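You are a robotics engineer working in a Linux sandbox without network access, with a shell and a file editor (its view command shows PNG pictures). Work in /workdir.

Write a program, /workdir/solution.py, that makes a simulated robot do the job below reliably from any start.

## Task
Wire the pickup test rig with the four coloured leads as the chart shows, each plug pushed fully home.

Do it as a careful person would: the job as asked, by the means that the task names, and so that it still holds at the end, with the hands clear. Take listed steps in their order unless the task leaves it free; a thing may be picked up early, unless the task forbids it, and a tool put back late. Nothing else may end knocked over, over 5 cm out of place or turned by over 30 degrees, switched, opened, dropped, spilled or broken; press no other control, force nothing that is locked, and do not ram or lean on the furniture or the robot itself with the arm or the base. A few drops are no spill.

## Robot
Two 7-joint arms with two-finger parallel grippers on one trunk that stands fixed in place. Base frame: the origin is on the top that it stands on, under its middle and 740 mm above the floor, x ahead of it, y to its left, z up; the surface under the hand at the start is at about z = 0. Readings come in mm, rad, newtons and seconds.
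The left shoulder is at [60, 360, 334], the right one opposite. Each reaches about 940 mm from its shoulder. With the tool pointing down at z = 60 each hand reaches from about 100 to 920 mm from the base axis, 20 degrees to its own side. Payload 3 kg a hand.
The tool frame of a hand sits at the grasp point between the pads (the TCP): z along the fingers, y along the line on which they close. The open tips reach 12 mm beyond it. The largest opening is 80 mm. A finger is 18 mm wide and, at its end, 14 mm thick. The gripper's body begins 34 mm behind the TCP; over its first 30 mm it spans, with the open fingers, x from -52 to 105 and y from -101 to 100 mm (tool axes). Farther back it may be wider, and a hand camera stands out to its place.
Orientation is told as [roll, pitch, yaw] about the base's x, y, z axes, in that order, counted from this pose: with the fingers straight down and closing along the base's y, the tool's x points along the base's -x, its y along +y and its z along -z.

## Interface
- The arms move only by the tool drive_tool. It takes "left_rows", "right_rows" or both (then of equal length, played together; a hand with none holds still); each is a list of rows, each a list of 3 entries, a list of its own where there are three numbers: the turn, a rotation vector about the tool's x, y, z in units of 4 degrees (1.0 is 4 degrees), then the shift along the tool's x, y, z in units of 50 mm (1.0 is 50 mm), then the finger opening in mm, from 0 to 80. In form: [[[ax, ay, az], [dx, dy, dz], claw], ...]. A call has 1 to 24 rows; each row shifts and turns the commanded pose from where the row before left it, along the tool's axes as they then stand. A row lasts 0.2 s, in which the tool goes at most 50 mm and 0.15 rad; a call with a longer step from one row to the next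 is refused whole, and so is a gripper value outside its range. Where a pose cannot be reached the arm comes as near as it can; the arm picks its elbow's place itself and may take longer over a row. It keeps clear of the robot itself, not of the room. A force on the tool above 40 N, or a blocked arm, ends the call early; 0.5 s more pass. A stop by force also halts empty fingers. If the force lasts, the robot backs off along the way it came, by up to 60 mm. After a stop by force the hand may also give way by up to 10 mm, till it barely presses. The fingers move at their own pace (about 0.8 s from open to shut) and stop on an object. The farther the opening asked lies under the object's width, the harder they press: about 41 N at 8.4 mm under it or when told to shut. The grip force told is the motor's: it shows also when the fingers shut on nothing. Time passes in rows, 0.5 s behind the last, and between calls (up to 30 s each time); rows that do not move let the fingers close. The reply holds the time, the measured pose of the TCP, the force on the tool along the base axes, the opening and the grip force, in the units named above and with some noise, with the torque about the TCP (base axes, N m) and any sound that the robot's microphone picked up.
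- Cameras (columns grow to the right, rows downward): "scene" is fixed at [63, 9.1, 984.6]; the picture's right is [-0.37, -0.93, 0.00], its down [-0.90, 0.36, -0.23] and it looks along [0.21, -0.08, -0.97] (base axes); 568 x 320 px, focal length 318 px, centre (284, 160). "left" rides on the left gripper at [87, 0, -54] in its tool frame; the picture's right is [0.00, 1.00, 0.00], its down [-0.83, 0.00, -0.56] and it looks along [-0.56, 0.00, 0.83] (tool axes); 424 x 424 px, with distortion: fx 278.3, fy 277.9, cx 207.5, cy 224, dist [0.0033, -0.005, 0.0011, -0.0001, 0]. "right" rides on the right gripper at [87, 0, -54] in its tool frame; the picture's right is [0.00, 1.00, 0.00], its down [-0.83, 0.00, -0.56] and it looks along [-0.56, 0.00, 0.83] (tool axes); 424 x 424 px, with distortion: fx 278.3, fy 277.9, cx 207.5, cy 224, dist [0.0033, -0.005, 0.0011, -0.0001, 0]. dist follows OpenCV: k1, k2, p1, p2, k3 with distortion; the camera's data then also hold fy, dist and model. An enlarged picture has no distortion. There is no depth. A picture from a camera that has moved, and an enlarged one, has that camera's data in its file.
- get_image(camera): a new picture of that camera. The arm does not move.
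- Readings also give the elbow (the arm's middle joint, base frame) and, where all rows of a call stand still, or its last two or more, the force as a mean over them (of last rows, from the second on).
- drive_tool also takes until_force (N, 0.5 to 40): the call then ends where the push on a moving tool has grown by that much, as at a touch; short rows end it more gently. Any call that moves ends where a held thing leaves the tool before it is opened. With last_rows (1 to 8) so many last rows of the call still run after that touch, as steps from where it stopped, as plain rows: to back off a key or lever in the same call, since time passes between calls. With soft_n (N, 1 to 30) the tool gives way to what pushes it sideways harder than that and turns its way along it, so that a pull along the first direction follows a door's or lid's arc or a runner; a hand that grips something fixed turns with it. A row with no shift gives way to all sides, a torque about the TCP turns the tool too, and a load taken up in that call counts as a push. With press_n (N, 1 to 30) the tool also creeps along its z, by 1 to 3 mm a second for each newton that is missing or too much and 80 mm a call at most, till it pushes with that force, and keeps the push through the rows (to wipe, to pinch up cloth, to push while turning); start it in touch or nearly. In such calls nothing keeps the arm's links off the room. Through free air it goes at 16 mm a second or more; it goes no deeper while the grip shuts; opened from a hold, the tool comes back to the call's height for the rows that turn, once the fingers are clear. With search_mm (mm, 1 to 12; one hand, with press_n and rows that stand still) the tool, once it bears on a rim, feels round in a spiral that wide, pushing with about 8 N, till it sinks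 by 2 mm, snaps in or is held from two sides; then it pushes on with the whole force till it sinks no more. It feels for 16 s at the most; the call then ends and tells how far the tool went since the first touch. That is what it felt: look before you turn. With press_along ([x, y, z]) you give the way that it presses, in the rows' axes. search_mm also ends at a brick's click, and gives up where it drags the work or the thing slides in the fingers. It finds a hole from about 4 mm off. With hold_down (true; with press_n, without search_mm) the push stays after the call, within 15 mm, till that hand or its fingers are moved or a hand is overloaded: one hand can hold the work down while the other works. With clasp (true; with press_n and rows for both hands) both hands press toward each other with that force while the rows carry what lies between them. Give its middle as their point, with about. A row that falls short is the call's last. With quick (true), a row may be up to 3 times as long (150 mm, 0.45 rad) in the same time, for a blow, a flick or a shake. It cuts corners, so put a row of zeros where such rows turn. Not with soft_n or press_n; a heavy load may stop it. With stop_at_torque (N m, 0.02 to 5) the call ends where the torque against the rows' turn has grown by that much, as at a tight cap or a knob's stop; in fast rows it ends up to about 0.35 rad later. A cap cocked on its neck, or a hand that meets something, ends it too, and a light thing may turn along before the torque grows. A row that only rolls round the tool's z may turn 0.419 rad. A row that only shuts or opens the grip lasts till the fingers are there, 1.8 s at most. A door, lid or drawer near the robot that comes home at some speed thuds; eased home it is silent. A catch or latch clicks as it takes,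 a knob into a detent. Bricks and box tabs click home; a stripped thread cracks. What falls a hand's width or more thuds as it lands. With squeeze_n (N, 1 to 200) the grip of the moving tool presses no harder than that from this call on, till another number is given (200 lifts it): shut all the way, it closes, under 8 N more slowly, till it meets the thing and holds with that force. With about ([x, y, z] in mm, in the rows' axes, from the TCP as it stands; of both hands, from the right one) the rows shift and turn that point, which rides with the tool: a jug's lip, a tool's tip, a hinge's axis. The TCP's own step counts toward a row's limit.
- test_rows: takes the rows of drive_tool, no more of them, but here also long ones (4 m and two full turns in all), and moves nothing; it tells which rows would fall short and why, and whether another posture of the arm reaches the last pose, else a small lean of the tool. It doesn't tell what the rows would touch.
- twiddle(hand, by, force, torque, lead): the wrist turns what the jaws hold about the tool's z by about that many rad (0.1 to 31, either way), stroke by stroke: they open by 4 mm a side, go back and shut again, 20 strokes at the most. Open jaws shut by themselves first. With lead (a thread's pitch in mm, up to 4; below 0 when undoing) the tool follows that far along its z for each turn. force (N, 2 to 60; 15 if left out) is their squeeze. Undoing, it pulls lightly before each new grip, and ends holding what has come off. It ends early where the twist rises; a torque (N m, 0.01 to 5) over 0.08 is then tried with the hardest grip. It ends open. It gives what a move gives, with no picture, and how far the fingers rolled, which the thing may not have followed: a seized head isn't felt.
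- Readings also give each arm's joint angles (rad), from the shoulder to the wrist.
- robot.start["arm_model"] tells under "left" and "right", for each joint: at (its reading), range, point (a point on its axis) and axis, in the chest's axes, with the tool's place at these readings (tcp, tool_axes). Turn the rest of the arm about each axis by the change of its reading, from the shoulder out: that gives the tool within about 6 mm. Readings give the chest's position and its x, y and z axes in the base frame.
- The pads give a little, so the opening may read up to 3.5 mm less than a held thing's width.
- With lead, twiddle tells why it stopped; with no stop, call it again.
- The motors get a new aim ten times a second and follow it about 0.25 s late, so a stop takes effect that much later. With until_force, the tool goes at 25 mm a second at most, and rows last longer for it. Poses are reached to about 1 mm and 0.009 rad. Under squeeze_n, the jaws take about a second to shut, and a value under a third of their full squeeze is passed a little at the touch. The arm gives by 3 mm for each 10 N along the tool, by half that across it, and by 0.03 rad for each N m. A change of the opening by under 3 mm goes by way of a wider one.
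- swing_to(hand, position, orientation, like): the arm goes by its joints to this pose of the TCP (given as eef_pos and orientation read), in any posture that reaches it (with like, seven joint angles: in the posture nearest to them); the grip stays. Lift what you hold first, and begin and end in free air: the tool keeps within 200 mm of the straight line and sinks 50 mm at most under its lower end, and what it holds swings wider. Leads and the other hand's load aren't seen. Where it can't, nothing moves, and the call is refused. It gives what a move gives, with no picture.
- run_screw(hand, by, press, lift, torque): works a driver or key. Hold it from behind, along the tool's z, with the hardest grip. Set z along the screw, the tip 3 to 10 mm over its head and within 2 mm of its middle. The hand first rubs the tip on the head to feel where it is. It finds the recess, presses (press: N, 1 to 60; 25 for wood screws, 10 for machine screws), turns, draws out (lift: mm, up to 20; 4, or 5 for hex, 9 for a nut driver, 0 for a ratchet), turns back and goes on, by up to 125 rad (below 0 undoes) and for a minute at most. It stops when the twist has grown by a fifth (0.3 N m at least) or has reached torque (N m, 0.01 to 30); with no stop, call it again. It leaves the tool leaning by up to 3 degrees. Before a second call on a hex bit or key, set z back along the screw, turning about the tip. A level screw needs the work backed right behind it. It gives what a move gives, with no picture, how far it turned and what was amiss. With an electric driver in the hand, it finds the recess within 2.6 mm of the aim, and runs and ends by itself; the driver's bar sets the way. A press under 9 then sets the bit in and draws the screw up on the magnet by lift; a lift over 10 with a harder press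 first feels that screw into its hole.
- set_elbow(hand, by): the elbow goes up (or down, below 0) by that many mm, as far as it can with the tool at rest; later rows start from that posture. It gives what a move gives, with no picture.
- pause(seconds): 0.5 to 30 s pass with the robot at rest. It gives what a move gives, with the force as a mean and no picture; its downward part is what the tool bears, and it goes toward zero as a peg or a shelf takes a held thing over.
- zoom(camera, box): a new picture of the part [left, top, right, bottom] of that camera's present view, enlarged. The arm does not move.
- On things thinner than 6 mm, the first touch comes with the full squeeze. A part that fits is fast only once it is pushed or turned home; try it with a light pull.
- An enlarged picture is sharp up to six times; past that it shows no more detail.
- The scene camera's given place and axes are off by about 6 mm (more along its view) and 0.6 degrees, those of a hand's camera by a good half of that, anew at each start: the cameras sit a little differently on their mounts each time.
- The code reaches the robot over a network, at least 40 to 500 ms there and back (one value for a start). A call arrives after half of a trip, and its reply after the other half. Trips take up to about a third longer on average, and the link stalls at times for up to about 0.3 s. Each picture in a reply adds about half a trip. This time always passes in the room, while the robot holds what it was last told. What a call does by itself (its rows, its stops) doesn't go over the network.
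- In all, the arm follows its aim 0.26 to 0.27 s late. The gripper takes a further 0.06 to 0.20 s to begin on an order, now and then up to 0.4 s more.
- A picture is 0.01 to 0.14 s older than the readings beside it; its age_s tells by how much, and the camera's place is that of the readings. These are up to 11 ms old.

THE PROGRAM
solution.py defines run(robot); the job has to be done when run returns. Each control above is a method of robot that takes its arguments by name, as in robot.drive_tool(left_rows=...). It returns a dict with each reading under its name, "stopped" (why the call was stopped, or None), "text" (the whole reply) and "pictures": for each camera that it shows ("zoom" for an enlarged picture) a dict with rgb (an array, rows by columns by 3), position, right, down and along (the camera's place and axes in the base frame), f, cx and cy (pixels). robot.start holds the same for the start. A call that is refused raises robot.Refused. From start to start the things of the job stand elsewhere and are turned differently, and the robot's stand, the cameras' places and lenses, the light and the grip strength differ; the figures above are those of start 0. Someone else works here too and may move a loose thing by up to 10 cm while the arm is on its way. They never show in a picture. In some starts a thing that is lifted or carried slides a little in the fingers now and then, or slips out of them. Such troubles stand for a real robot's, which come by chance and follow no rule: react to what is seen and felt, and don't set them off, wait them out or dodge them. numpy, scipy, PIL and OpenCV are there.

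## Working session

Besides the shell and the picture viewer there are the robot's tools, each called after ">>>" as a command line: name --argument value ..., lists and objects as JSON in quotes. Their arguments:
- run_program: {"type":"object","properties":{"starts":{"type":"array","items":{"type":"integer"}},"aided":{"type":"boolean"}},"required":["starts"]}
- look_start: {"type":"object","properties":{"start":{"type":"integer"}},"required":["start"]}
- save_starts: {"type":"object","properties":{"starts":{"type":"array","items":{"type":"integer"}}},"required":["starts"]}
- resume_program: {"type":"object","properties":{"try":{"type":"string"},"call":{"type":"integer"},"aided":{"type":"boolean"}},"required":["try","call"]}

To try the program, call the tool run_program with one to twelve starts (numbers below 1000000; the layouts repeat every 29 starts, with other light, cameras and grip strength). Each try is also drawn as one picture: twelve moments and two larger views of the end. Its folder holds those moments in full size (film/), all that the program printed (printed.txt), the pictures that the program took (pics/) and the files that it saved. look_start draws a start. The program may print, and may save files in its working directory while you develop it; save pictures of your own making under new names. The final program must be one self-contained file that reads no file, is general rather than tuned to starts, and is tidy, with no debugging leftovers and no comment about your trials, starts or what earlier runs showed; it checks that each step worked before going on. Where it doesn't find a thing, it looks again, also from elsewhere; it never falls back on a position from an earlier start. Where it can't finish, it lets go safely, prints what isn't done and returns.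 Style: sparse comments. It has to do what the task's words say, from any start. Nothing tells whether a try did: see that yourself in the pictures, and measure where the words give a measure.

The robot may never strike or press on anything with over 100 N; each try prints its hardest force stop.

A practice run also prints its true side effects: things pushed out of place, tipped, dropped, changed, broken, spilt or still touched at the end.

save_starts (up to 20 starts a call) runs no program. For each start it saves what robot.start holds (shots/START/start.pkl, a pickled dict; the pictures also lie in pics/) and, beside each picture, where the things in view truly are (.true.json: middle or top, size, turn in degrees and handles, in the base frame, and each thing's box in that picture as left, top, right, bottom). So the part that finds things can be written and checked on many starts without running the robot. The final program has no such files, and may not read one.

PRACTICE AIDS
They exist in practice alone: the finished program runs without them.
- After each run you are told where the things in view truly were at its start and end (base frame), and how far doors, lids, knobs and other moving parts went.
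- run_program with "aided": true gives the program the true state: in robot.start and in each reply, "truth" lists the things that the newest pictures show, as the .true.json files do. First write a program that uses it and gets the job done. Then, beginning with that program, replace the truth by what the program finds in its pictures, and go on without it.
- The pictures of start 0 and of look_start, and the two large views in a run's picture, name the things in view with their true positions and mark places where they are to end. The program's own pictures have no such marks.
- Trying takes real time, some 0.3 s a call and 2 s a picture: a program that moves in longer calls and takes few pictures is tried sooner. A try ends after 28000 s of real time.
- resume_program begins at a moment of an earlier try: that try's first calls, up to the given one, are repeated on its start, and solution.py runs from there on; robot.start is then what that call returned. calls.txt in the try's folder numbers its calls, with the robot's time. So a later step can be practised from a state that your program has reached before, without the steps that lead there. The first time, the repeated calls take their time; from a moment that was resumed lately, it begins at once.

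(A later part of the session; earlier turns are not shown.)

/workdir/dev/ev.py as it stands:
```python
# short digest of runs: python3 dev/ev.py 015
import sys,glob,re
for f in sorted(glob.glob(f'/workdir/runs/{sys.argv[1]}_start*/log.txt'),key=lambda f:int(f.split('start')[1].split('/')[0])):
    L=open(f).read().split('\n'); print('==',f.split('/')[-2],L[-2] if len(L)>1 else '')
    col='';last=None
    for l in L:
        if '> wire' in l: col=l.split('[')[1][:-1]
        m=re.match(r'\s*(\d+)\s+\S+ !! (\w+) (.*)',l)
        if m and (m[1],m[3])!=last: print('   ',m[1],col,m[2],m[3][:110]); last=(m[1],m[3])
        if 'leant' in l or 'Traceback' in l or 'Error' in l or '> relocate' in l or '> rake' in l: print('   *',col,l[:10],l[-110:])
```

>>> run_program --starts '[0,1,2,3,7,8,13,16,17,21]' --aided true

```text
start 0: the program ran to its end; ended at 256 s after 179 calls; force stops 2, the hardest at 55 N; side effects: rig yellow lead a is still touched; rig yellow lead is still touched; picture: runs/015_start0/film.png
truly, at the start (base frame, mm): red patch lead middle [102.0, 62.0, 3.0]; red jack plug middle [156.0, -63.0, 7.0], turned -141.0 degrees; red jack plug middle [190.0, -42.0, 7.0], turned 9.0 degrees; yellow patch lead middle [330.0, 149.0, 3.0]; yellow jack plug middle [279.0, 22.0, 7.0], turned 173.0 degrees; yellow jack plug middle [318.0, 12.0, 7.0], turned 179.0 degrees; blue patch lead middle [281.0, -370.0, 5.0]; blue jack plug middle [206.0, -256.0, 7.0], turned 28.0 degrees; blue jack plug middle [238.0, -239.0, 7.0], turned 24.0 degrees; white patch lead middle [283.0, -360.0, 6.0]; white jack plug middle [283.0, -230.0, 8.0], turned 172.0 degrees; white jack plug middle [316.0, -227.0, 7.0], turned 161.0 degrees; wiring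 chart middle [612.0, -164.0, 133.0], turned -91.0 degrees
truly, at the end (base frame, mm): red patch lead middle [102.0, 62.0, 3.0]; red jack plug middle [156.0, -63.0, 7.0], turned -141.0 degrees; red jack plug middle [190.0, -42.0, 7.0], turned 9.0 degrees; yellow patch lead middle [289.0, -26.0, 146.0]; yellow jack plug middle [319.0, 50.0, 101.0], turned 97.0 degrees; blue jack plug middle [239.0, -265.0, 7.0], turned 80.0 degrees; white patch lead middle [268.0, -197.0, 5.0]; white jack plug middle [195.0, -106.0, 7.0], turned 147.0 degrees; white jack plug middle [203.0, -236.0, 8.0], turned 27.0 degrees; pole piece board middle [325.0, 355.0, 7.0], turned -90.0 degrees; pickup cover middle [385.0, 355.0, 17.0], turned -90.0 degrees; wiring chart middle [612.0, -164.0, 133.0], turned -91.0 degrees
, in swing
    self.arrive(reply, (tcp, axes))
    ~~~~~~~~~~~^^^^^^^^^^^^^^^^^^^^
  File "solution.py", line 600, in arrive
    raise Trouble(f"the {self.name} hand was stopped: {reply['stopped']}")
<run_path>.Trouble: the right hand was stopped: stopped (right hand): the force on the tool passed its limit at 55 N (the readings are from after the stop); the commanded pose is now the measured one

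start 1: the program ran to its end; ended at 573 s after 392 calls; force stops 1, the hardest at 40 N; side effects: rig red lead b is still touched; rig red lead is still touched; picture: runs/015_start1/film.png
truly, at the start (base frame, mm): red patch lead middle [163.0, 44.0, 3.0]; red jack plug middle [139.0, -91.0, 7.0], turned -175.0 degrees; red jack plug middle [179.0, -92.0, 7.0], turned -24.0 degrees; yellow patch lead middle [348.0, 126.0, 3.0]; yellow jack plug middle [300.0, 1.0, 7.0], turned 164.0 degrees; yellow jack plug middle [337.0, -12.0, 7.0], turned 170.0 degrees; blue patch lead middle [236.0, -269.0, 3.0]; blue jack plug middle [219.0, -133.0, 7.0], turned -10.0 degrees; blue jack plug middle [259.0, -134.0, 7.0], turned -16.0 degrees; white patch lead middle [347.0, -304.0, 3.0]; white jack plug middle [303.0, -178.0, 7.0], turned 14.0 degrees; white jack plug middle [341.0, -166.0, 7.0], turned 13.0 degrees; wiring chart middle [629.0, 18.0, 133.0], turned -91.0 degrees
truly, at the end (base frame, mm): red patch lead middle [374.0, 10.0, 144.0]; red jack plug middle [410.0, 150.0, 51.0], turned 178.0 degrees; yellow patch lead middle [278.0, 63.0, 14.0]; yellow jack plug middle [292.0, -80.0, 7.0], turned 174.0 degrees; yellow jack plug middle [370.0, 51.0, 7.0], turned 175.0 degrees; blue patch lead middle [398.0, -81.0, 68.0]; blue jack plug middle [263.0, -68.0, 8.0], turned -144.0 degrees; blue jack plug middle [410.0, 30.0, 51.0], turned 3.0 degrees; white patch lead middle [318.0, -292.0, 50.0]; white jack plug middle [276.0, -164.0, 8.0], turned -178.0 degrees; white jack plug middle [410.0, -290.0, 51.0], turned 1.0 degrees; wiring chart middle [629.0, 18.0, 133.0], turned -91.0 degrees
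^^^^^^^
  File "solution.py", line 1047, in recover
    hand.shift(max(170 - tcp[2], 10) * Z)
    ~~~~~~~~~~^^^^^^^^^^^^^^^^^^^^^^^^^^^
  File "solution.py", line 638, in shift
    self.arrive(reply, (tcp + by, axes))
    ~~~~~~~~~~~^^^^^^^^^^^^^^^^^^^^^^^^^
  File "solution.py", line 602, in arrive
    raise Trouble(f"the {self.name} hand fell short")
<run_path>.Trouble: the left hand fell short

start 2: the program ran to its end; ended at 778 s after 497 calls; force stops 0; side effects: none; picture: runs/015_start2/film.png
truly, at the start (base frame, mm): red patch lead middle [208.0, 126.0, 3.0]; red jack plug middle [175.0, -7.0, 7.0], turned -179.0 degrees; red jack plug middle [214.0, -11.0, 7.0], turned -29.0 degrees; yellow patch lead middle [361.0, 108.0, 3.0]; yellow jack plug middle [324.0, -10.0, 7.0], turned 153.0 degrees; yellow jack plug middle [358.0, -31.0, 7.0], turned -62.0 degrees; blue patch lead middle [265.0, -349.0, 3.0]; blue jack plug middle [204.0, -226.0, 7.0], turned 10.0 degrees; blue jack plug middle [242.0, -213.0, 7.0], turned 4.0 degrees; white patch lead middle [331.0, -311.0, 3.0]; white jack plug middle [310.0, -176.0, 7.0], turned -7.0 degrees; white jack plug middle [350.0, -175.0, 7.0], turned -7.0 degrees; wiring chart middle [597.0, -196.0, 133.0], turned -92.0 degrees
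truly, at the end (base frame, mm): red patch lead middle [353.0, 24.0, 96.0]; red jack plug middle [410.0, -109.0, 51.0], turned 107.0 degrees; red jack plug middle [410.0, 150.0, 51.0], turned -172.0 degrees; yellow patch lead middle [345.0, 106.0, 49.0]; yellow jack plug middle [410.0, 90.0, 51.0], turned 179.0 degrees; yellow jack plug middle [366.0, -33.0, 7.0], turned 163.0 degrees; blue patch lead middle [286.0, 60.0, 80.0]; blue jack plug middle [327.0, -59.0, 7.0], turned 54.0 degrees; blue jack plug middle [330.0, 104.0, 7.0], turned 91.0 degrees; white patch lead middle [349.0, -301.0, 53.0]; white jack plug middle [410.0, -290.0, 51.0], turned 45.0 degrees; white jack plug middle [254.0, -184.0, 7.0], turned 28.0 degrees
seated 4 failures [3, 3, 3, 3]

start 3: the program ran to its end; ended at 775 s after 516 calls; force stops 1, the hardest at 40 N; side effects: none; picture: runs/015_start3/film.png
truly, at the start (base frame, mm): red patch lead middle [269.0, 145.0, 5.0]; red jack plug middle [201.0, 28.0, 7.0], turned -24.0 degrees; red jack plug middle [237.0, 11.0, 7.0], turned -18.0 degrees; yellow patch lead middle [274.0, 163.0, 5.0]; yellow jack plug middle [304.0, 28.0, 7.0], turned -174.0 degrees; yellow jack plug middle [339.0, 46.0, 7.0], turned -158.0 degrees; blue patch lead middle [211.0, -366.0, 3.0]; blue jack plug middle [196.0, -229.0, 7.0], turned -11.0 degrees; blue jack plug middle [236.0, -231.0, 7.0], turned -17.0 degrees; white patch lead middle [351.0, -268.0, 3.0]; white jack plug middle [299.0, -153.0, 7.0], turned 30.0 degrees; white jack plug middle [333.0, -131.0, 7.0], turned 25.0 degrees; wiring chart middle [615.0, -77.0, 133.0], turned -91.0 degrees
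truly, at the end (base frame, mm): red patch lead middle [375.0, 18.0, 96.0]; red jack plug middle [410.0, -109.0, 51.0], turned 151.0 degrees; red jack plug middle [410.0, 150.0, 51.0], turned -5.0 degrees; yellow patch lead middle [341.0, -90.0, 60.0]; yellow jack plug middle [334.0, 18.0, 7.0], turned -161.0 degrees; yellow jack plug middle [410.0, -151.0, 51.0], turned 9.0 degrees; blue patch lead middle [370.0, -65.0, 68.0]; blue jack plug middle [410.0, -67.0, 51.0], turned 47.0 degrees; blue jack plug middle [410.0, 30.0, 51.0], turned 8.0 degrees; white patch lead middle [455.0, -231.0, 68.0]; white jack plug middle [410.0, -290.0, 53.0], turned 1.0 degrees; white jack plug middle [341.0, -224.0, 8.0], turned -88.0 degrees
seated 7 failures [3, 3, 1, 3]

start 7: the program ran to its end; ended at 94 s after 68 calls; force stops 0; side effects: rig white lead a is still touched; picture: runs/015_start7/film.png
truly, at the start (base frame, mm): red patch lead middle [63.0, 94.0, 3.0]; red jack plug middle [110.0, -35.0, 7.0], turned -145.0 degrees; red jack plug middle [145.0, -16.0, 7.0], turned 5.0 degrees; yellow patch lead middle [198.0, 126.0, 3.0]; yellow jack plug middle [257.0, 3.0, 7.0], turned -139.0 degrees; yellow jack plug middle [290.0, 25.0, 7.0], turned -133.0 degrees; blue patch lead middle [194.0, -340.0, 3.0]; blue jack plug middle [176.0, -204.0, 7.0], turned -9.0 degrees; blue jack plug middle [216.0, -204.0, 7.0], turned -15.0 degrees; white patch lead middle [268.0, -308.0, 3.0]; white jack plug middle [264.0, -171.0, 7.0], turned -14.0 degrees; white jack plug middle [304.0, -176.0, 7.0], turned -14.0 degrees; wiring chart middle [547.0, -165.0, 133.0], turned -95.0 degrees
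truly, at the end (base frame, mm): red patch lead middle [63.0, 94.0, 3.0]; red jack plug middle [110.0, -35.0, 7.0], turned -145.0 degrees; red jack plug middle [145.0, -16.0, 7.0], turned 5.0 degrees; yellow patch lead middle [198.0, 126.0, 3.0]; yellow jack plug middle [257.0, 3.0, 7.0], turned -139.0 degrees; yellow jack plug middle [290.0, 25.0, 7.0], turned -133.0 degrees; blue patch lead middle [194.0, -340.0, 3.0]; blue jack plug middle [176.0, -204.0, 7.0], turned -9.0 degrees; blue jack plug middle [216.0, -204.0, 7.0], turned -15.0 degrees; white patch lead middle [351.0, -292.0, 119.0]; white jack plug middle [469.0, -205.0, 174.0], turned 57.0 degrees; white jack plug middle [317.0, -175.0, 8.0], turned 3.0 degrees; wiring chart middle [547.0, -165.0, 133.0], turned -95.0 degrees
~~~~~~~~^^^^^^^^^^^^^^^^^
  File "solution.py", line 593, in swing
    reply = self.bot.call("swing_to", hand=self.name, position=tcp.tolist(), orientation=angles.tolist(),
                          like=like.tolist())
  File "solution.py", line 688, in call
    raise Trouble(f"{tool} was refused: {refusal}") from None
<run_path>.Trouble: swing_to was refused: it found no way there; nothing moved

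start 8: the program ran to its end; ended at 520 s after 329 calls; force stops 0; side effects: rig yellow lead a is still touched; rig yellow lead is still touched; picture: runs/015_start8/film.png
truly, at the start (base frame, mm): red patch lead middle [238.0, 119.0, 3.0]; red jack plug middle [173.0, -1.0, 7.0], turned 167.0 degrees; red jack plug middle [210.0, -15.0, 7.0], turned -43.0 degrees; yellow patch lead middle [326.0, 111.0, 3.0]; yellow jack plug middle [286.0, -20.0, 7.0], turned 178.0 degrees; yellow jack plug middle [325.0, -26.0, 7.0], turned -176.0 degrees; blue patch lead middle [230.0, -289.0, 4.0]; blue jack plug middle [214.0, -157.0, 7.0], turned -11.0 degrees; blue jack plug middle [258.0, -151.0, 7.0], turned 1.0 degrees; white patch lead middle [241.0, -308.0, 5.0]; white jack plug middle [309.0, -189.0, 7.0], turned 99.0 degrees; white jack plug middle [341.0, -215.0, 7.0], turned 143.0 degrees; wiring chart middle [612.0, -139.0, 133.0], turned -94.0 degrees
truly, at the end (base frame, mm): red patch lead middle [370.0, 29.0, 138.0]; red jack plug middle [410.0, 150.0, 51.0], turned -177.0 degrees; yellow patch lead middle [387.0, -12.0, 124.0]; yellow jack plug middle [413.0, 89.0, 145.0], turned 111.0 degrees; yellow jack plug middle [360.0, -106.0, 7.0], turned -166.0 degrees; blue patch lead middle [228.0, -289.0, 3.0]; blue jack plug middle [211.0, -156.0, 7.0], turned 174.0 degrees; blue jack plug middle [259.0, -151.0, 7.0], turned -10.0 degrees; white patch lead middle [195.0, -187.0, 9.0]; white jack plug middle [310.0, -141.0, 8.0], turned 31.0 degrees; white jack plug middle [337.0, -187.0, 7.0], turned 5.0 degrees; pickup cover middle [385.0, 355.0, 17.0], turned -90.0 degrees; wiring chart middle [612.0, -139.0, 133.0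], turned -94.0 degrees; pole piece board middle [325.0, 355.0, 7.0], turned -90.0 degrees
^^^^^^
  File "solution.py", line 1047, in recover
    hand.shift(max(170 - tcp[2], 10) * Z)
    ~~~~~~~~~~^^^^^^^^^^^^^^^^^^^^^^^^^^^
  File "solution.py", line 638, in shift
    self.arrive(reply, (tcp + by, axes))
    ~~~~~~~~~~~^^^^^^^^^^^^^^^^^^^^^^^^^
  File "solution.py", line 602, in arrive
    raise Trouble(f"the {self.name} hand fell short")
<run_path>.Trouble: the right hand fell short

start 13: the program ran to its end; ended at 619 s after 412 calls; force stops 0; side effects: none; picture: runs/015_start13/film.png
truly, at the start (base frame, mm): red patch lead middle [159.0, 150.0, 3.0]; red jack plug middle [197.0, 18.0, 7.0], turned -148.0 degrees; red jack plug middle [233.0, 35.0, 7.0], turned 2.0 degrees; yellow patch lead middle [302.0, 142.0, 3.0]; yellow jack plug middle [314.0, 6.0, 7.0], turned -160.0 degrees; yellow jack plug middle [353.0, 15.0, 7.0], turned -153.0 degrees; blue patch lead middle [212.0, -248.0, 4.0]; blue jack plug middle [201.0, -109.0, 7.0], turned 177.0 degrees; blue jack plug middle [239.0, -117.0, 7.0], turned 177.0 degrees; white patch lead middle [243.0, -233.0, 6.0]; white jack plug middle [272.0, -110.0, 8.0], turned 161.0 degrees; white jack plug middle [306.0, -107.0, 7.0], turned 153.0 degrees; wiring chart middle [613.0, 6.0, 133.0], turned -88.0 degrees
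truly, at the end (base frame, mm): red patch lead middle [159.0, 150.0, 3.0]; red jack plug middle [196.0, 18.0, 7.0], turned 20.0 degrees; red jack plug middle [234.0, 35.0, 7.0], turned -149.0 degrees; yellow patch lead middle [203.0, 28.0, 16.0]; yellow jack plug middle [284.0, -79.0, 7.0], turned -169.0 degrees; yellow jack plug middle [344.0, 56.0, 8.0], turned -90.0 degrees; blue patch lead middle [388.0, -79.0, 78.0]; blue jack plug middle [252.0, -74.0, 8.0], turned -121.0 degrees; blue jack plug middle [410.0, 30.0, 51.0], turned -169.0 degrees; white patch lead middle [224.0, -85.0, 9.0]; white jack plug middle [278.0, -137.0, 13.0], turned -175.0 degrees; white jack plug middle [339.0, -119.0, 8.0], turned 99.0 degrees
seated 2 failures [3, 3, 3, 3]

start 16: the program ran to its end; ended at 560 s after 384 calls; force stops 1, the hardest at 40 N; side effects: none; picture: runs/015_start16/film.png
truly, at the start (base frame, mm): red patch lead middle [264.0, 74.0, 5.0]; red jack plug middle [176.0, -34.0, 7.0], turned -27.0 degrees; red jack plug middle [214.0, -50.0, 7.0], turned -34.0 degrees; yellow patch lead middle [301.0, 125.0, 4.0]; yellow jack plug middle [319.0, -11.0, 7.0], turned -170.0 degrees; yellow jack plug middle [358.0, 1.0, 7.0], turned -162.0 degrees; blue patch lead middle [217.0, -427.0, 3.0]; blue jack plug middle [213.0, -290.0, 7.0], turned -16.0 degrees; blue jack plug middle [253.0, -294.0, 7.0], turned -28.0 degrees; white patch lead middle [288.0, -323.0, 3.0]; white jack plug middle [321.0, -189.0, 7.0], turned -35.0 degrees; white jack plug middle [355.0, -210.0, 7.0], turned 153.0 degrees; wiring chart middle [626.0, -144.0, 133.0], turned -89.0 degrees
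truly, at the end (base frame, mm): red patch lead middle [301.0, -114.0, 22.0]; red jack plug middle [180.0, -44.0, 7.0], turned -122.0 degrees; red jack plug middle [273.0, -50.0, 7.0], turned 147.0 degrees; yellow patch lead middle [318.0, 38.0, 45.0]; yellow jack plug middle [410.0, 40.0, 51.0], turned -171.0 degrees; yellow jack plug middle [284.0, -124.0, 12.0], turned 168.0 degrees; blue patch lead middle [327.0, -117.0, 58.0]; blue jack plug middle [209.0, -259.0, 7.0], turned -20.0 degrees; blue jack plug middle [410.0, -20.0, 51.0], turned 1.0 degrees; white patch lead middle [371.0, -310.0, 52.0]; white jack plug middle [474.0, -342.0, 52.0], turned -16.0 degrees; white jack plug middle [410.0, -340.0, 51.0], turned 12.0 degrees
seated 4 failures [3, 3, 3, 3]

start 17: the program ran to its end; ended at 919 s after 493 calls; force stops 0; side effects: none; picture: runs/015_start17/film.png
truly, at the start (base frame, mm): red patch lead middle [190.0, 58.0, 5.0]; red jack plug middle [154.0, -71.0, 8.0], turned 10.0 degrees; red jack plug middle [207.0, -74.0, 7.0], turned -174.0 degrees; yellow patch lead middle [302.0, 127.0, 3.0]; yellow jack plug middle [317.0, -7.0, 7.0], turned -111.0 degrees; yellow jack plug middle [354.0, 0.0, 7.0], turned -126.0 degrees; blue patch lead middle [276.0, -334.0, 3.0]; blue jack plug middle [210.0, -214.0, 7.0], turned 11.0 degrees; blue jack plug middle [248.0, -200.0, 7.0], turned 5.0 degrees; white patch lead middle [358.0, -304.0, 24.0]; white jack plug middle [305.0, -186.0, 7.0], turned -158.0 degrees; white jack plug middle [343.0, -171.0, 7.0], turned -157.0 degrees; wiring chart middle [617.0, -187.0, 133.0], turned -93.0 degrees
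truly, at the end (base frame, mm): red patch lead middle [365.0, 146.0, 49.0]; red jack plug middle [476.0, 257.0, 7.0], turned 146.0 degrees; red jack plug middle [410.0, 100.0, 59.0], turned 1.0 degrees; yellow patch lead middle [301.0, -138.0, 39.0]; yellow jack plug middle [410.0, -201.0, 51.0], turned -179.0 degrees; yellow jack plug middle [280.0, 44.0, 8.0], turned -32.0 degrees; blue patch lead middle [351.0, -181.0, 55.0]; blue jack plug middle [282.0, -82.0, 10.0], turned 169.0 degrees; blue jack plug middle [268.0, -115.0, 7.0], turned 62.0 degrees; white patch lead middle [320.0, -317.0, 51.0]; white jack plug middle [304.0, -161.0, 8.0], turned 155.0 degrees; white jack plug middle [410.0, -340.0, 51.0], turned -1.0 degrees
seated 3 failures [3, 3, 3, 3]

start 21: the program ran to its end; ended at 89 s after 69 calls; force stops 0; side effects: rig white lead a is still touched; picture: runs/015_start21/film.png
truly, at the start (base frame, mm): red patch lead middle [209.0, 125.0, 3.0]; red jack plug middle [219.0, -12.0, 7.0], turned -160.0 degrees; red jack plug middle [258.0, -3.0, 7.0], turned -10.0 degrees; yellow patch lead middle [326.0, 117.0, 3.0]; yellow jack plug middle [314.0, -19.0, 7.0], turned -170.0 degrees; yellow jack plug middle [354.0, -17.0, 7.0], turned -164.0 degrees; blue patch lead middle [297.0, -320.0, 3.0]; blue jack plug middle [211.0, -209.0, 7.0], turned 22.0 degrees; blue jack plug middle [257.0, -193.0, 7.0], turned -44.0 degrees; white patch lead middle [348.0, -267.0, 4.0]; white jack plug middle [312.0, -138.0, 7.0], turned -161.0 degrees; white jack plug middle [357.0, -127.0, 7.0], turned -175.0 degrees; wiring chart middle [604.0, -63.0, 133.0], turned -93.0 degrees; pickup cover middle [385.0, 355.0, 17.0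], turned -90.0 degrees
truly, at the end (base frame, mm): red patch lead middle [209.0, 125.0, 3.0]; red jack plug middle [219.0, -12.0, 7.0], turned -160.0 degrees; red jack plug middle [258.0, -3.0, 7.0], turned -10.0 degrees; yellow patch lead middle [326.0, 117.0, 3.0]; yellow jack plug middle [314.0, -19.0, 7.0], turned -170.0 degrees; yellow jack plug middle [354.0, -17.0, 7.0], turned -164.0 degrees; blue patch lead middle [297.0, -320.0, 3.0]; blue jack plug middle [211.0, -209.0, 7.0], turned 26.0 degrees; blue jack plug middle [257.0, -193.0, 7.0], turned -143.0 degrees; white patch lead middle [348.0, -284.0, 98.0]; white jack plug middle [413.0, -291.0, 142.0], turned 0.0 degrees; white jack plug middle [368.0, -128.0, 8.0], turned -5.0 degrees; wiring chart middle [604.0, -63.0, 133.0], turned -93.0 degrees
^^^^^^
  File "solution.py", line 1047, in recover
    hand.shift(max(170 - tcp[2], 10) * Z)
    ~~~~~~~~~~^^^^^^^^^^^^^^^^^^^^^^^^^^^
  File "solution.py", line 638, in shift
    self.arrive(reply, (tcp + by, axes))
    ~~~~~~~~~~~^^^^^^^^^^^^^^^^^^^^^^^^^
  File "solution.py", line 602, in arrive
    raise Trouble(f"the {self.name} hand fell short")
<run_path>.Trouble: the right hand fell short
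```

```bash
cd /workdir; python3 dev/ev.py 015
```

```text
== 015_start0 179 255.9 real 518
    64 white insert the plug did not go in
    105 white insert the plug did not go in
    150 yellow insert the left hand fell short
    177 yellow insert the right hand was stopped: stopped (right hand): the force on the tool passed its limit at 43 N (the readings
    179 yellow recover the right hand was stopped: stopped (right hand): the force on the tool passed its limit at 55 N (the readings
   * yellow Traceback  Traceback (most recent call last):
== 015_start1 388 573.3 real 1150
    102 white insert the plug did not go in
    128 white hand_over swing_to was refused: it found no way there; nothing moved
    194 yellow hand_over swing_to was refused: it found no way there; nothing moved
    221 yellow hand_over swing_to was refused: it found no way there; nothing moved
    268 blue insert the right hand fell short
   * blue 280 415.8  280 415.8 > relocate [left <blue [-9.2  0.   5.6] [-1.     0.     0.002] 0.84> [409.9  30.1  87. ]]
    306 blue hand_over swing_to was refused: it found no way there; nothing moved
    353 red insert the right hand fell short
    387 red insert the plug did not go in
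    388 red recover the left hand fell short
   * red Traceback  Traceback (most recent call last):
== 015_start2 494 778.1 real 1490
    66 white insert the plug did not go in
    94 white hand_over swing_to was refused: it found no way there; nothing moved
    145 yellow wire no yellow plug can be gripped
    149 yellow wire no yellow plug can be gripped
    183 blue insert the plug did not go in
    212 blue hand_over swing_to was refused: it found no way there; nothing moved
    279 red hand_over swing_to was refused: it found no way there; nothing moved
    320 red insert the plug did not go in
   * white 339 534.1  339 534.1 > relocate [left <white [19.2  0.   5.3] [1. 0. 0.] 0.94> None]
   * white 360 564.3  360 564.3 > relocate [left <white [ 9.2 -0.   5.6] [ 1.    -0.     0.002] 0.90> None]
    405 white insert the right hand fell short
    411 yellow wire no yellow plug can be gripped
    446 blue insert the plug did not go in
    493 red insert the right hand fell short
== 015_start3 512 774.8 real 1551
    64 white insert the plug did not go in
    110 white insert the right hand fell short
    133 yellow hand_over swing_to was refused: it found no way there; nothing moved
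   * yellow 153 244.8  153 244.8 > relocate [right <yellow [9.4 0.  5.8] [ 1.    -0.     0.002] 0.87> None]
    181 yellow hand_over swing_to was refused: it found no way there; nothing moved
    249 blue hand_over swing_to was refused: it found no way there; nothing moved
    317 red hand_over swing_to was refused: it found no way there; nothing moved
    365 red insert the left hand fell short
    414 white insert the right hand fell short
    454 yellow insert the left hand fell short
   * red 466 696.1  466 696.1 > relocate [right <red [-19.3  -0.    9.4] [-0.997 -0.     0.071] 0.93> [409.9 150.1  87. ]]
    510 red insert the left hand fell short
== 015_start7  66  93.6 real 170
    64 white insert swing_to was refused: it found no way there; nothing moved
    66 white recover swing_to was refused: it found no way there; nothing moved
   * white Traceback  Traceback (most recent call last):
== 015_start8 329 519.4 real 1027
    69 white insert the plug did not go in
    84 white pick there is no room for the fingers
    119 yellow insert the plug did not go in
    159 yellow insert the plug did not go in
    178 blue pick the fingers came down on something
    192 blue pick the fingers came down on something
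    273 red insert the left hand fell short
    293 white wire no white plug was found
    328 yellow insert the plug did not go in
    329 yellow recover the right hand fell short
   * yellow Traceback  Traceback (most recent call last):
== 015_start13 407 618.5 real 1177
    51 white hand_over swing_to was refused: it found no way there; nothing moved
   * white 110 166.2  110 166.2 > relocate [left <white [-8.8 -0.   9.5] [-1.    -0.    -0.002] 0.92> [ 409.  -289.9   87. ]]
    136 white hand_over swing_to was refused: it found no way there; nothing moved
    166 yellow hand_over swing_to was refused: it found no way there; nothing moved
    208 yellow insert the plug did not go in
    256 blue insert the right hand fell short
   * blue 268 417.4  268 417.4 > relocate [left <blue [-8.3 -0.   5.3] [-1.  0. -0.] 0.87> [410.4  30.1  87. ]]
    285 blue pick there is no room for the fingers
    299 red pick the fingers came down on something
    313 red pick the fingers came down on something
    335 white pick the fingers came down on something
    358 yellow hand_over swing_to was refused: it found no way there; nothing moved
    385 blue hand_over swing_to was refused: it found no way there; nothing moved
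    405 red pick the fingers came down on something
== 015_start16 379 560.1 real 1087
    64 white insert the plug did not go in
    111 white insert the right hand fell short
    133 yellow hand_over swing_to was refused: it found no way there; nothing moved
   * yellow 153 220.5  153 220.5 > relocate [left <yellow [-9.5  0.   5.8] [-1.     0.     0.004] 0.95> None]
    205 yellow wire no yellow plug can be gripped
    211 blue pick swing_to was refused: it found no way there; nothing moved
    217 blue pick swing_to was refused: it found no way there; nothing moved
    239 red hand_over swing_to was refused: it found no way there; nothing moved
    253 red pick the right arm cannot reach [131.  -6. 119.]
    294 white insert the right hand fell short
    316 yellow hand_over swing_to was refused: it found no way there; nothing moved
    363 blue insert the right hand fell short
    377 red pick the fingers came down on something
== 015_start17 491 917.9 real 1609
    101 white insert the plug did not go in
    140 white insert the plug did not go in
    186 yellow insert the left hand fell short
   * yellow 198 380.9  198 380.9 > relocate [right <yellow [-19.9  -0.    6.1] [-1.  0.  0.] 0.88> [ 410.1 -200.8   87. ]]
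    237 yellow insert the plug did not go in
    276 blue insert the plug did not go in
    304 blue hand_over swing_to was refused: it found no way there; nothing moved
    350 red insert the right hand fell short
   * red 361 697.3  361 697.3 > relocate [left <red [-9.   0.   5.5] [-1.    -0.     0.002] 0.89> [409.1 100.2  87. ]]
   * red 379 730.1  379 730.1 > relocate [right <red [ 8.6 -0.   2. ] [ 0.999  0.    -0.052] 0.88> [409.1 100.2  87. ]]
    397 red pick the fingers came down on something
    417 white wire no white plug can be gripped
    449 yellow insert the plug did not go in
    481 blue hand_over swing_to was refused: it found no way there; nothing moved
    491 red wire no red plug was found
== 015_start21  69  89.4 real 165
    68 white insert the plug did not go in
    69 white recover the right hand fell short
   * white Traceback  Traceback (most recent call last):
```

```bash
cd /workdir && ls && wc -l src/*.py dev/*.py
```

```text
__pycache__
dev
mk.sh
pics
runs
shots
solution.py
src
start0
v
   92 src/a_geom.py
   86 src/b_view.py
   88 src/c_rig.py
  156 src/d_plug.py
  104 src/e_arm.py
  166 src/f_hand.py
   77 src/g_grasp.py
  308 src/h_job.py
   49 dev/base.py
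   78 dev/debug.py
   32 dev/e1.py
   23 dev/e2.py
   45 dev/e3.py
   16 dev/e4.py
   22 dev/e5.py
   20 dev/e6.py
   36 dev/e7.py
   10 dev/ev.py
   12 dev/grid.py
   23 dev/k1.py
   15 dev/k2.py
   92 dev/kin.py
   22 dev/lib.py
   13 dev/m1.py
   17 dev/m2.py
   19 dev/m3.py
   12 dev/m4.py
   14 dev/t1.py
   13 dev/t10.py
   14 dev/t11.py
   19 dev/t12.py
   23 dev/t13.py
   33 dev/t2.py
   51 dev/t3.py
   35 dev/t4.py
   35 dev/t5.py
   16 dev/t6.py
   29 dev/t7.py
   17 dev/t8.py
    7 dev/t9.py
 1939 total
```

```bash
cd /workdir && cat src/a_geom.py src/b_view.py src/c_rig.py
```

```text
"""Wires the pickup test rig as its chart shows.

One hand lifts a plug by its shaft, the other takes it by the barrel and pushes it into the socket.
Lengths are in mm, in the base frame unless said otherwise.
"""
import functools
import heapq
import itertools

import cv2
import numpy as np
from scipy.optimize import least_squares
from scipy.spatial.transform import Rotation

X, Y, Z = np.eye(3)
DOWN = np.diag([-1.0, 1.0, -1.0])

# The plug along its axis, counted from its middle toward the tip.
TIP, BARREL_FRONT, BARREL_REAR, TAIL = 36.0, 8.0, -26.0, -36.0
BARREL_MIDDLE, BARREL_R, SHAFT_R = -9.0, 7.0, 3.2

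# The rig in its own frame: x away from the robot, y along the row of sockets.
SOCKET_Z = 43.0
SOCKET_Y = np.array([220.0, 160, 100, 3, -39, -81, -123, -220])
RIG_BOXES = np.array([
    [[-31, 54, 0], [101, 266, 44]], [[-35, -146, 0], [76, 21, 44]], [[-35, -266, 0], [74, -177, 44]],
    [[22, 58, 0], [96, 262, 58]], [[35, -127, 0], [65, -97, 64]]], float)
CHART_FOOT, CHART_TOP = 85.0, 285.0


class Trouble(Exception):
    """A step did not work out."""


def unit(v):
    v = np.asarray(v, float)
    return v / (np.linalg.norm(v, axis=-1, keepdims=True) + 1e-12)


def spin(vector):
    return Rotation.from_rotvec(vector).as_matrix()


def turn(axis, degrees):
    return cv2.Rodrigues(unit(axis) * np.radians(degrees))[0]


def frame(z, x):
    z = unit(z)
    x = unit(x - z * (x @ z))
    return np.column_stack([x, np.cross(z, x), z])


def upright(yaw=0.0, pitch=0.0):
    """Tool axes with the fingers down; a positive pitch points them toward the camera's side."""
    return turn(Z, yaw) @ turn(Y, pitch) @ DOWN


def angle_between(a, b):
    return np.degrees(np.linalg.norm(Rotation.from_matrix(a.T @ b).as_rotvec()))


def box_distance(points, boxes):
    gap = np.maximum(boxes[:, 0] - points[..., None, :], points[..., None, :] - boxes[:, 1])
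    return (np.linalg.norm(np.maximum(gap, 0), axis=-1) + np.minimum(gap.max(-1), 0)).min(-1)


def segment_distance(points, a, b):
    t = np.clip((points - a) @ (b - a) / ((b - a) @ (b - a)), 0, 1)
    return np.linalg.norm(points - a - t[..., None] * (b - a), axis=-1)


def hand_boxes(gap):
    """The hand in its tool frame; the first six boxes are the fingers."""
    g = gap / 2
    finger = [[[-9, g, -7], [9, g + 14, 11.8]], [[-10, g + 5, -20], [10, g + 20, -7]],
              [[-11, g + 9, -36], [11, g + 26, -20]]]
    other = [[[a[0], -b[1], a[2]], [b[0], -a[1], b[2]]] for a, b in finger]
    body = [[[-23, -101, -105], [23, 101, -35]], [[-52, -17, -88], [-23, 17, -43]],
            [[76, -14, -86], [112, 14, -49]], [[23, -10, -100], [90, 10, -72]], [[-44, -44, -260], [44, 44, -105]]]
    return np.array(finger + other + body, float)


def surface_points(boxes, step=8.0):
    points = []
    for low, high in boxes:
        axes = [np.linspace(a, b, int(np.ceil((b - a) / step)) + 1) for a, b in zip(low, high)]
        grid = np.stack(np.meshgrid(*axes), -1).reshape(-1, 3)
        points.append(grid[((grid == low) | (grid == high)).any(1)])
    return np.vstack(points)


class Camera:
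    """A hand camera: its lens, its seat in the tool frame and the colour in which it sees the table."""

    def __init__(self, picture, tcp, axes):
        self.f = picture["f"]
        self.centre = np.array([picture["cx"], picture["cy"]])
        self.size = np.array(picture["rgb"].shape[1::-1])
        seat = np.column_stack([picture[k] for k in ("right", "down", "along")])
        self.axes = Rotation.from_matrix(axes.T @ seat).as_matrix()
        self.place = axes.T @ (picture["position"] - tcp)
        self.grey = np.full(3, 110.0)


class View:
    """A picture with the poses that both hands had; the first of them carried the camera."""

    def __init__(self, picture, camera, hands):
        self.rgb, self.f = picture["rgb"], picture["f"]
        self.centre = np.array([picture["cx"], picture["cy"]])
        self.camera, self.hands = camera, hands
        self.tcp, self.tool = hands[0][:2]
        self.maps, self.plugs = {}, {}

    @property
    def eye(self):
        return self.tcp + self.tool @ self.camera.place

    @property
    def axes(self):
        return self.tool @ self.camera.axes

    def project(self, points):
        d = (points - self.eye) @ self.axes
        return self.centre + self.f * d[..., :2] / np.maximum(d[..., 2:], 1e-3)

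    def at_height(self, pixels, z):
        flat = (pixels - self.centre) / self.f
        ray = np.concatenate([flat, np.ones_like(flat[..., :1])], -1) @ self.axes.T
        return self.eye + ray * (z - self.eye[2]) / np.minimum(ray[..., 2:], -1e-3)

    def sample(self, image, points, mode=cv2.INTER_LINEAR):
        """The image at a two-dimensional array of points."""
        return cv2.remap(image, self.project(points).astype(np.float32), None, mode, borderMode=cv2.BORDER_REPLICATE)

    def frames(self, points, border=2):
        pixels = self.project(points)
        return ((pixels > border) & (pixels < np.array(self.rgb.shape[1::-1]) - 1 - border)).all(-1)

    def sees(self, points, border=2):
        """Which points lie in the picture with no hand in front of them."""
        seen = self.frames(points, border)
        for tcp, tool, gap in self.hands:
            boxes = hand_boxes(gap)[:8 if tcp is self.tcp else None]
            eye = (self.eye - tcp) @ tool
            ray = ((points - self.eye) @ tool)[..., None, :] + 1e-9
            for low, high in boxes:
                t = np.stack([low - eye, high - eye]) / ray
                enter, leave = t.min(-2).max(-1), t.max(-2).min(-1)
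                seen &= ~((enter < leave) & (enter < 1) & (leave > 0))
        return seen

    def map(self, name):
        """How much each pixel looks like a lead's colour or like black: about 0 for the table, 1 for a match."""
        if name not in self.maps:
            rgb = cv2.GaussianBlur(self.rgb.astype(np.float32), (0, 0), 0.6) / self.camera.grey.astype(np.float32)
            r, g, b = np.moveaxis(np.log(rgb + 0.06), -1, 0)
            low, high = np.minimum(np.minimum(r, g), b), np.maximum(np.maximum(r, g), b)
            self.maps = {
                "red": ramp(r - g, 0.25, 0.75),
                "yellow": ramp(g - b, 0.4, 0.9) * ramp(r - g, 0.65, 0.45) * ramp(r - g, -0.15, 0.0),
                "blue": ramp(b - g, 0.12, 0.42),
                "white": 2 * (low - 0.1) - 2 * ramp(high - low, 0.2, 0.5) * np.maximum(low, 0),
                "black": ramp(high, -0.25, -0.75),
                "light": (r + g + b) / 3}
        return self.maps[name]


def ramp(value, zero, one):
    return np.clip((value - zero) / (one - zero), 0, 1)


def level_grid(xs, ys, z):
    x, y = np.meshgrid(xs, ys, indexing="ij")
    return np.stack([x, y, np.full_like(x, z)], -1)


class Rig:
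    def __init__(self, x, y, yaw):
        self.origin, self.yaw, self.axes = np.array([x, y, 0.0]), yaw, turn(Z, yaw)
        self.sockets = self.to_base(np.array([[0, along, SOCKET_Z] for along in SOCKET_Y]))

    def to_base(self, points):
        return self.origin + np.asarray(points, float) @ self.axes.T

    def to_rig(self, points):
        return (points - self.origin) @ self.axes

    def distance(self, points):
        return box_distance(self.to_rig(points), RIG_BOXES)


def hole_scores(view, grid, step):
    """How much each grid point looks like a hole that is darker than its nut all the way round."""
    light = cv2.GaussianBlur(view.sample(view.map("light"), grid, cv2.INTER_CUBIC), (0, 0), 0.4 / step)
    n = int(7 / step)
    y, x = np.mgrid[-n:n + 1, -n:n + 1] * step
    radius, bearing = np.hypot(x, y), np.arctan2(y, x)
    scores = []
    for k in range(8):
        sector = np.cos(bearing - k * np.pi / 4) > 0.9
        nut = sector & (radius > 4.3) & (radius < 5.9)
        hole = sector & (radius < 3.0) | (radius < 1.2)
        scores.append(cv2.filter2D(light, -1, (nut / nut.sum() - hole / hole.sum()).astype(np.float32)))
    return np.sort(scores, 0)[:3].mean(0)


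def find_rig(view):
    grid = level_grid(np.arange(240.0, 620), np.arange(-560.0, 440), SOCKET_Z)
    scores = np.clip(cv2.dilate(hole_scores(view, grid, 1.0), np.ones((5, 5))), 0, 1) * view.frames(grid, 8)
    scores, grid = cv2.GaussianBlur(scores.astype(np.float32), (0, 0), 1)[::2, ::2], grid[::2, ::2]
    best = (0.0, None)
    for yaw in np.arange(-20, 20.1, 0.5):
        shifts = SOCKET_Y[:, None] * turn(Z, yaw)[:2, 1] / 2
        total = sum(cv2.warpAffine(scores, np.array([[1, 0, -dy], [0, 1, -dx]]), scores.shape[::-1])
                    for dx, dy in shifts)
        top = np.unravel_index(total.argmax(), total.shape)
        if total[top] > best[0]:
            best = (total[top], Rig(*grid[top][:2], yaw))
    return best[1] if best[0] > 3.8 else None


def find_hole(view, near, reach):
    """The pixel of the socket hole within reach of a point, or None."""
    if not view.sees(near + np.array([[6, 6, 0], [6, -6, 0], [-6, 6, 0], [-6, -6, 0]]), 4).all():
        return None
    offsets = np.arange(-reach - 8, reach + 8.1, 0.25)
    grid = level_grid(near[0] + offsets, near[1] + offsets, SOCKET_Z)
    scores = hole_scores(view, grid, 0.25) * (np.linalg.norm(grid - near, axis=-1) < reach + 1.5)
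    top = np.unravel_index(scores.argmax(), scores.shape)
    if scores[top] < 0.4 or np.linalg.norm(grid[top] - near) > reach:
        return None
    weight = np.clip(scores - 0.8 * scores[top], 0, None) * (np.linalg.norm(grid - grid[top], axis=-1) < 2.5)
    return view.project((grid * weight[..., None]).sum((0, 1)) / weight.sum())


def calibrate(views, rig):
    """Fits the seats of the cameras and the place of the rig to the socket holes in all views."""
    cameras = list(dict.fromkeys(view.camera for view in views))
    given = [(camera.place, camera.axes) for camera in cameras]

    def place(x):
        for camera, (seat, axes), change in zip(cameras, given, x[3:].reshape(-1, 6)):
            camera.place, camera.axes = seat + 4 * change[:3], axes @ spin(0.006 * change[3:])
        return Rig(*x[:3])

    def misses(x):
        sockets = place(x).sockets
        return np.array([view.at_height(pixel, SOCKET_Z)[:2] - sockets[k, :2] for view, k, pixel in holes])

    x = np.r_[rig.origin[:2], rig.yaw, np.zeros(6 * len(cameras))]
    for reach in (14, 3):
        sockets = place(x).sockets
        holes = [(view, k, find_hole(view, socket, reach)) for view in views for k, socket in enumerate(sockets)]
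        holes = [hole for hole in holes if hole[2] is not None]
        if len(holes) < 6:
            break
        x = least_squares(lambda x: np.r_[misses(x).ravel() / 0.2, x[3:]], x, loss="soft_l1").x
    good = [hole for hole, miss in zip(holes, misses(x)) if np.linalg.norm(miss) < 0.8]
    if len({k for _, k, _ in good}) < 6 or any(sum(v.camera is c for v, _, _ in good) < 10 for c in cameras):
        place(np.zeros_like(x))
        return None
    return place(x)
```

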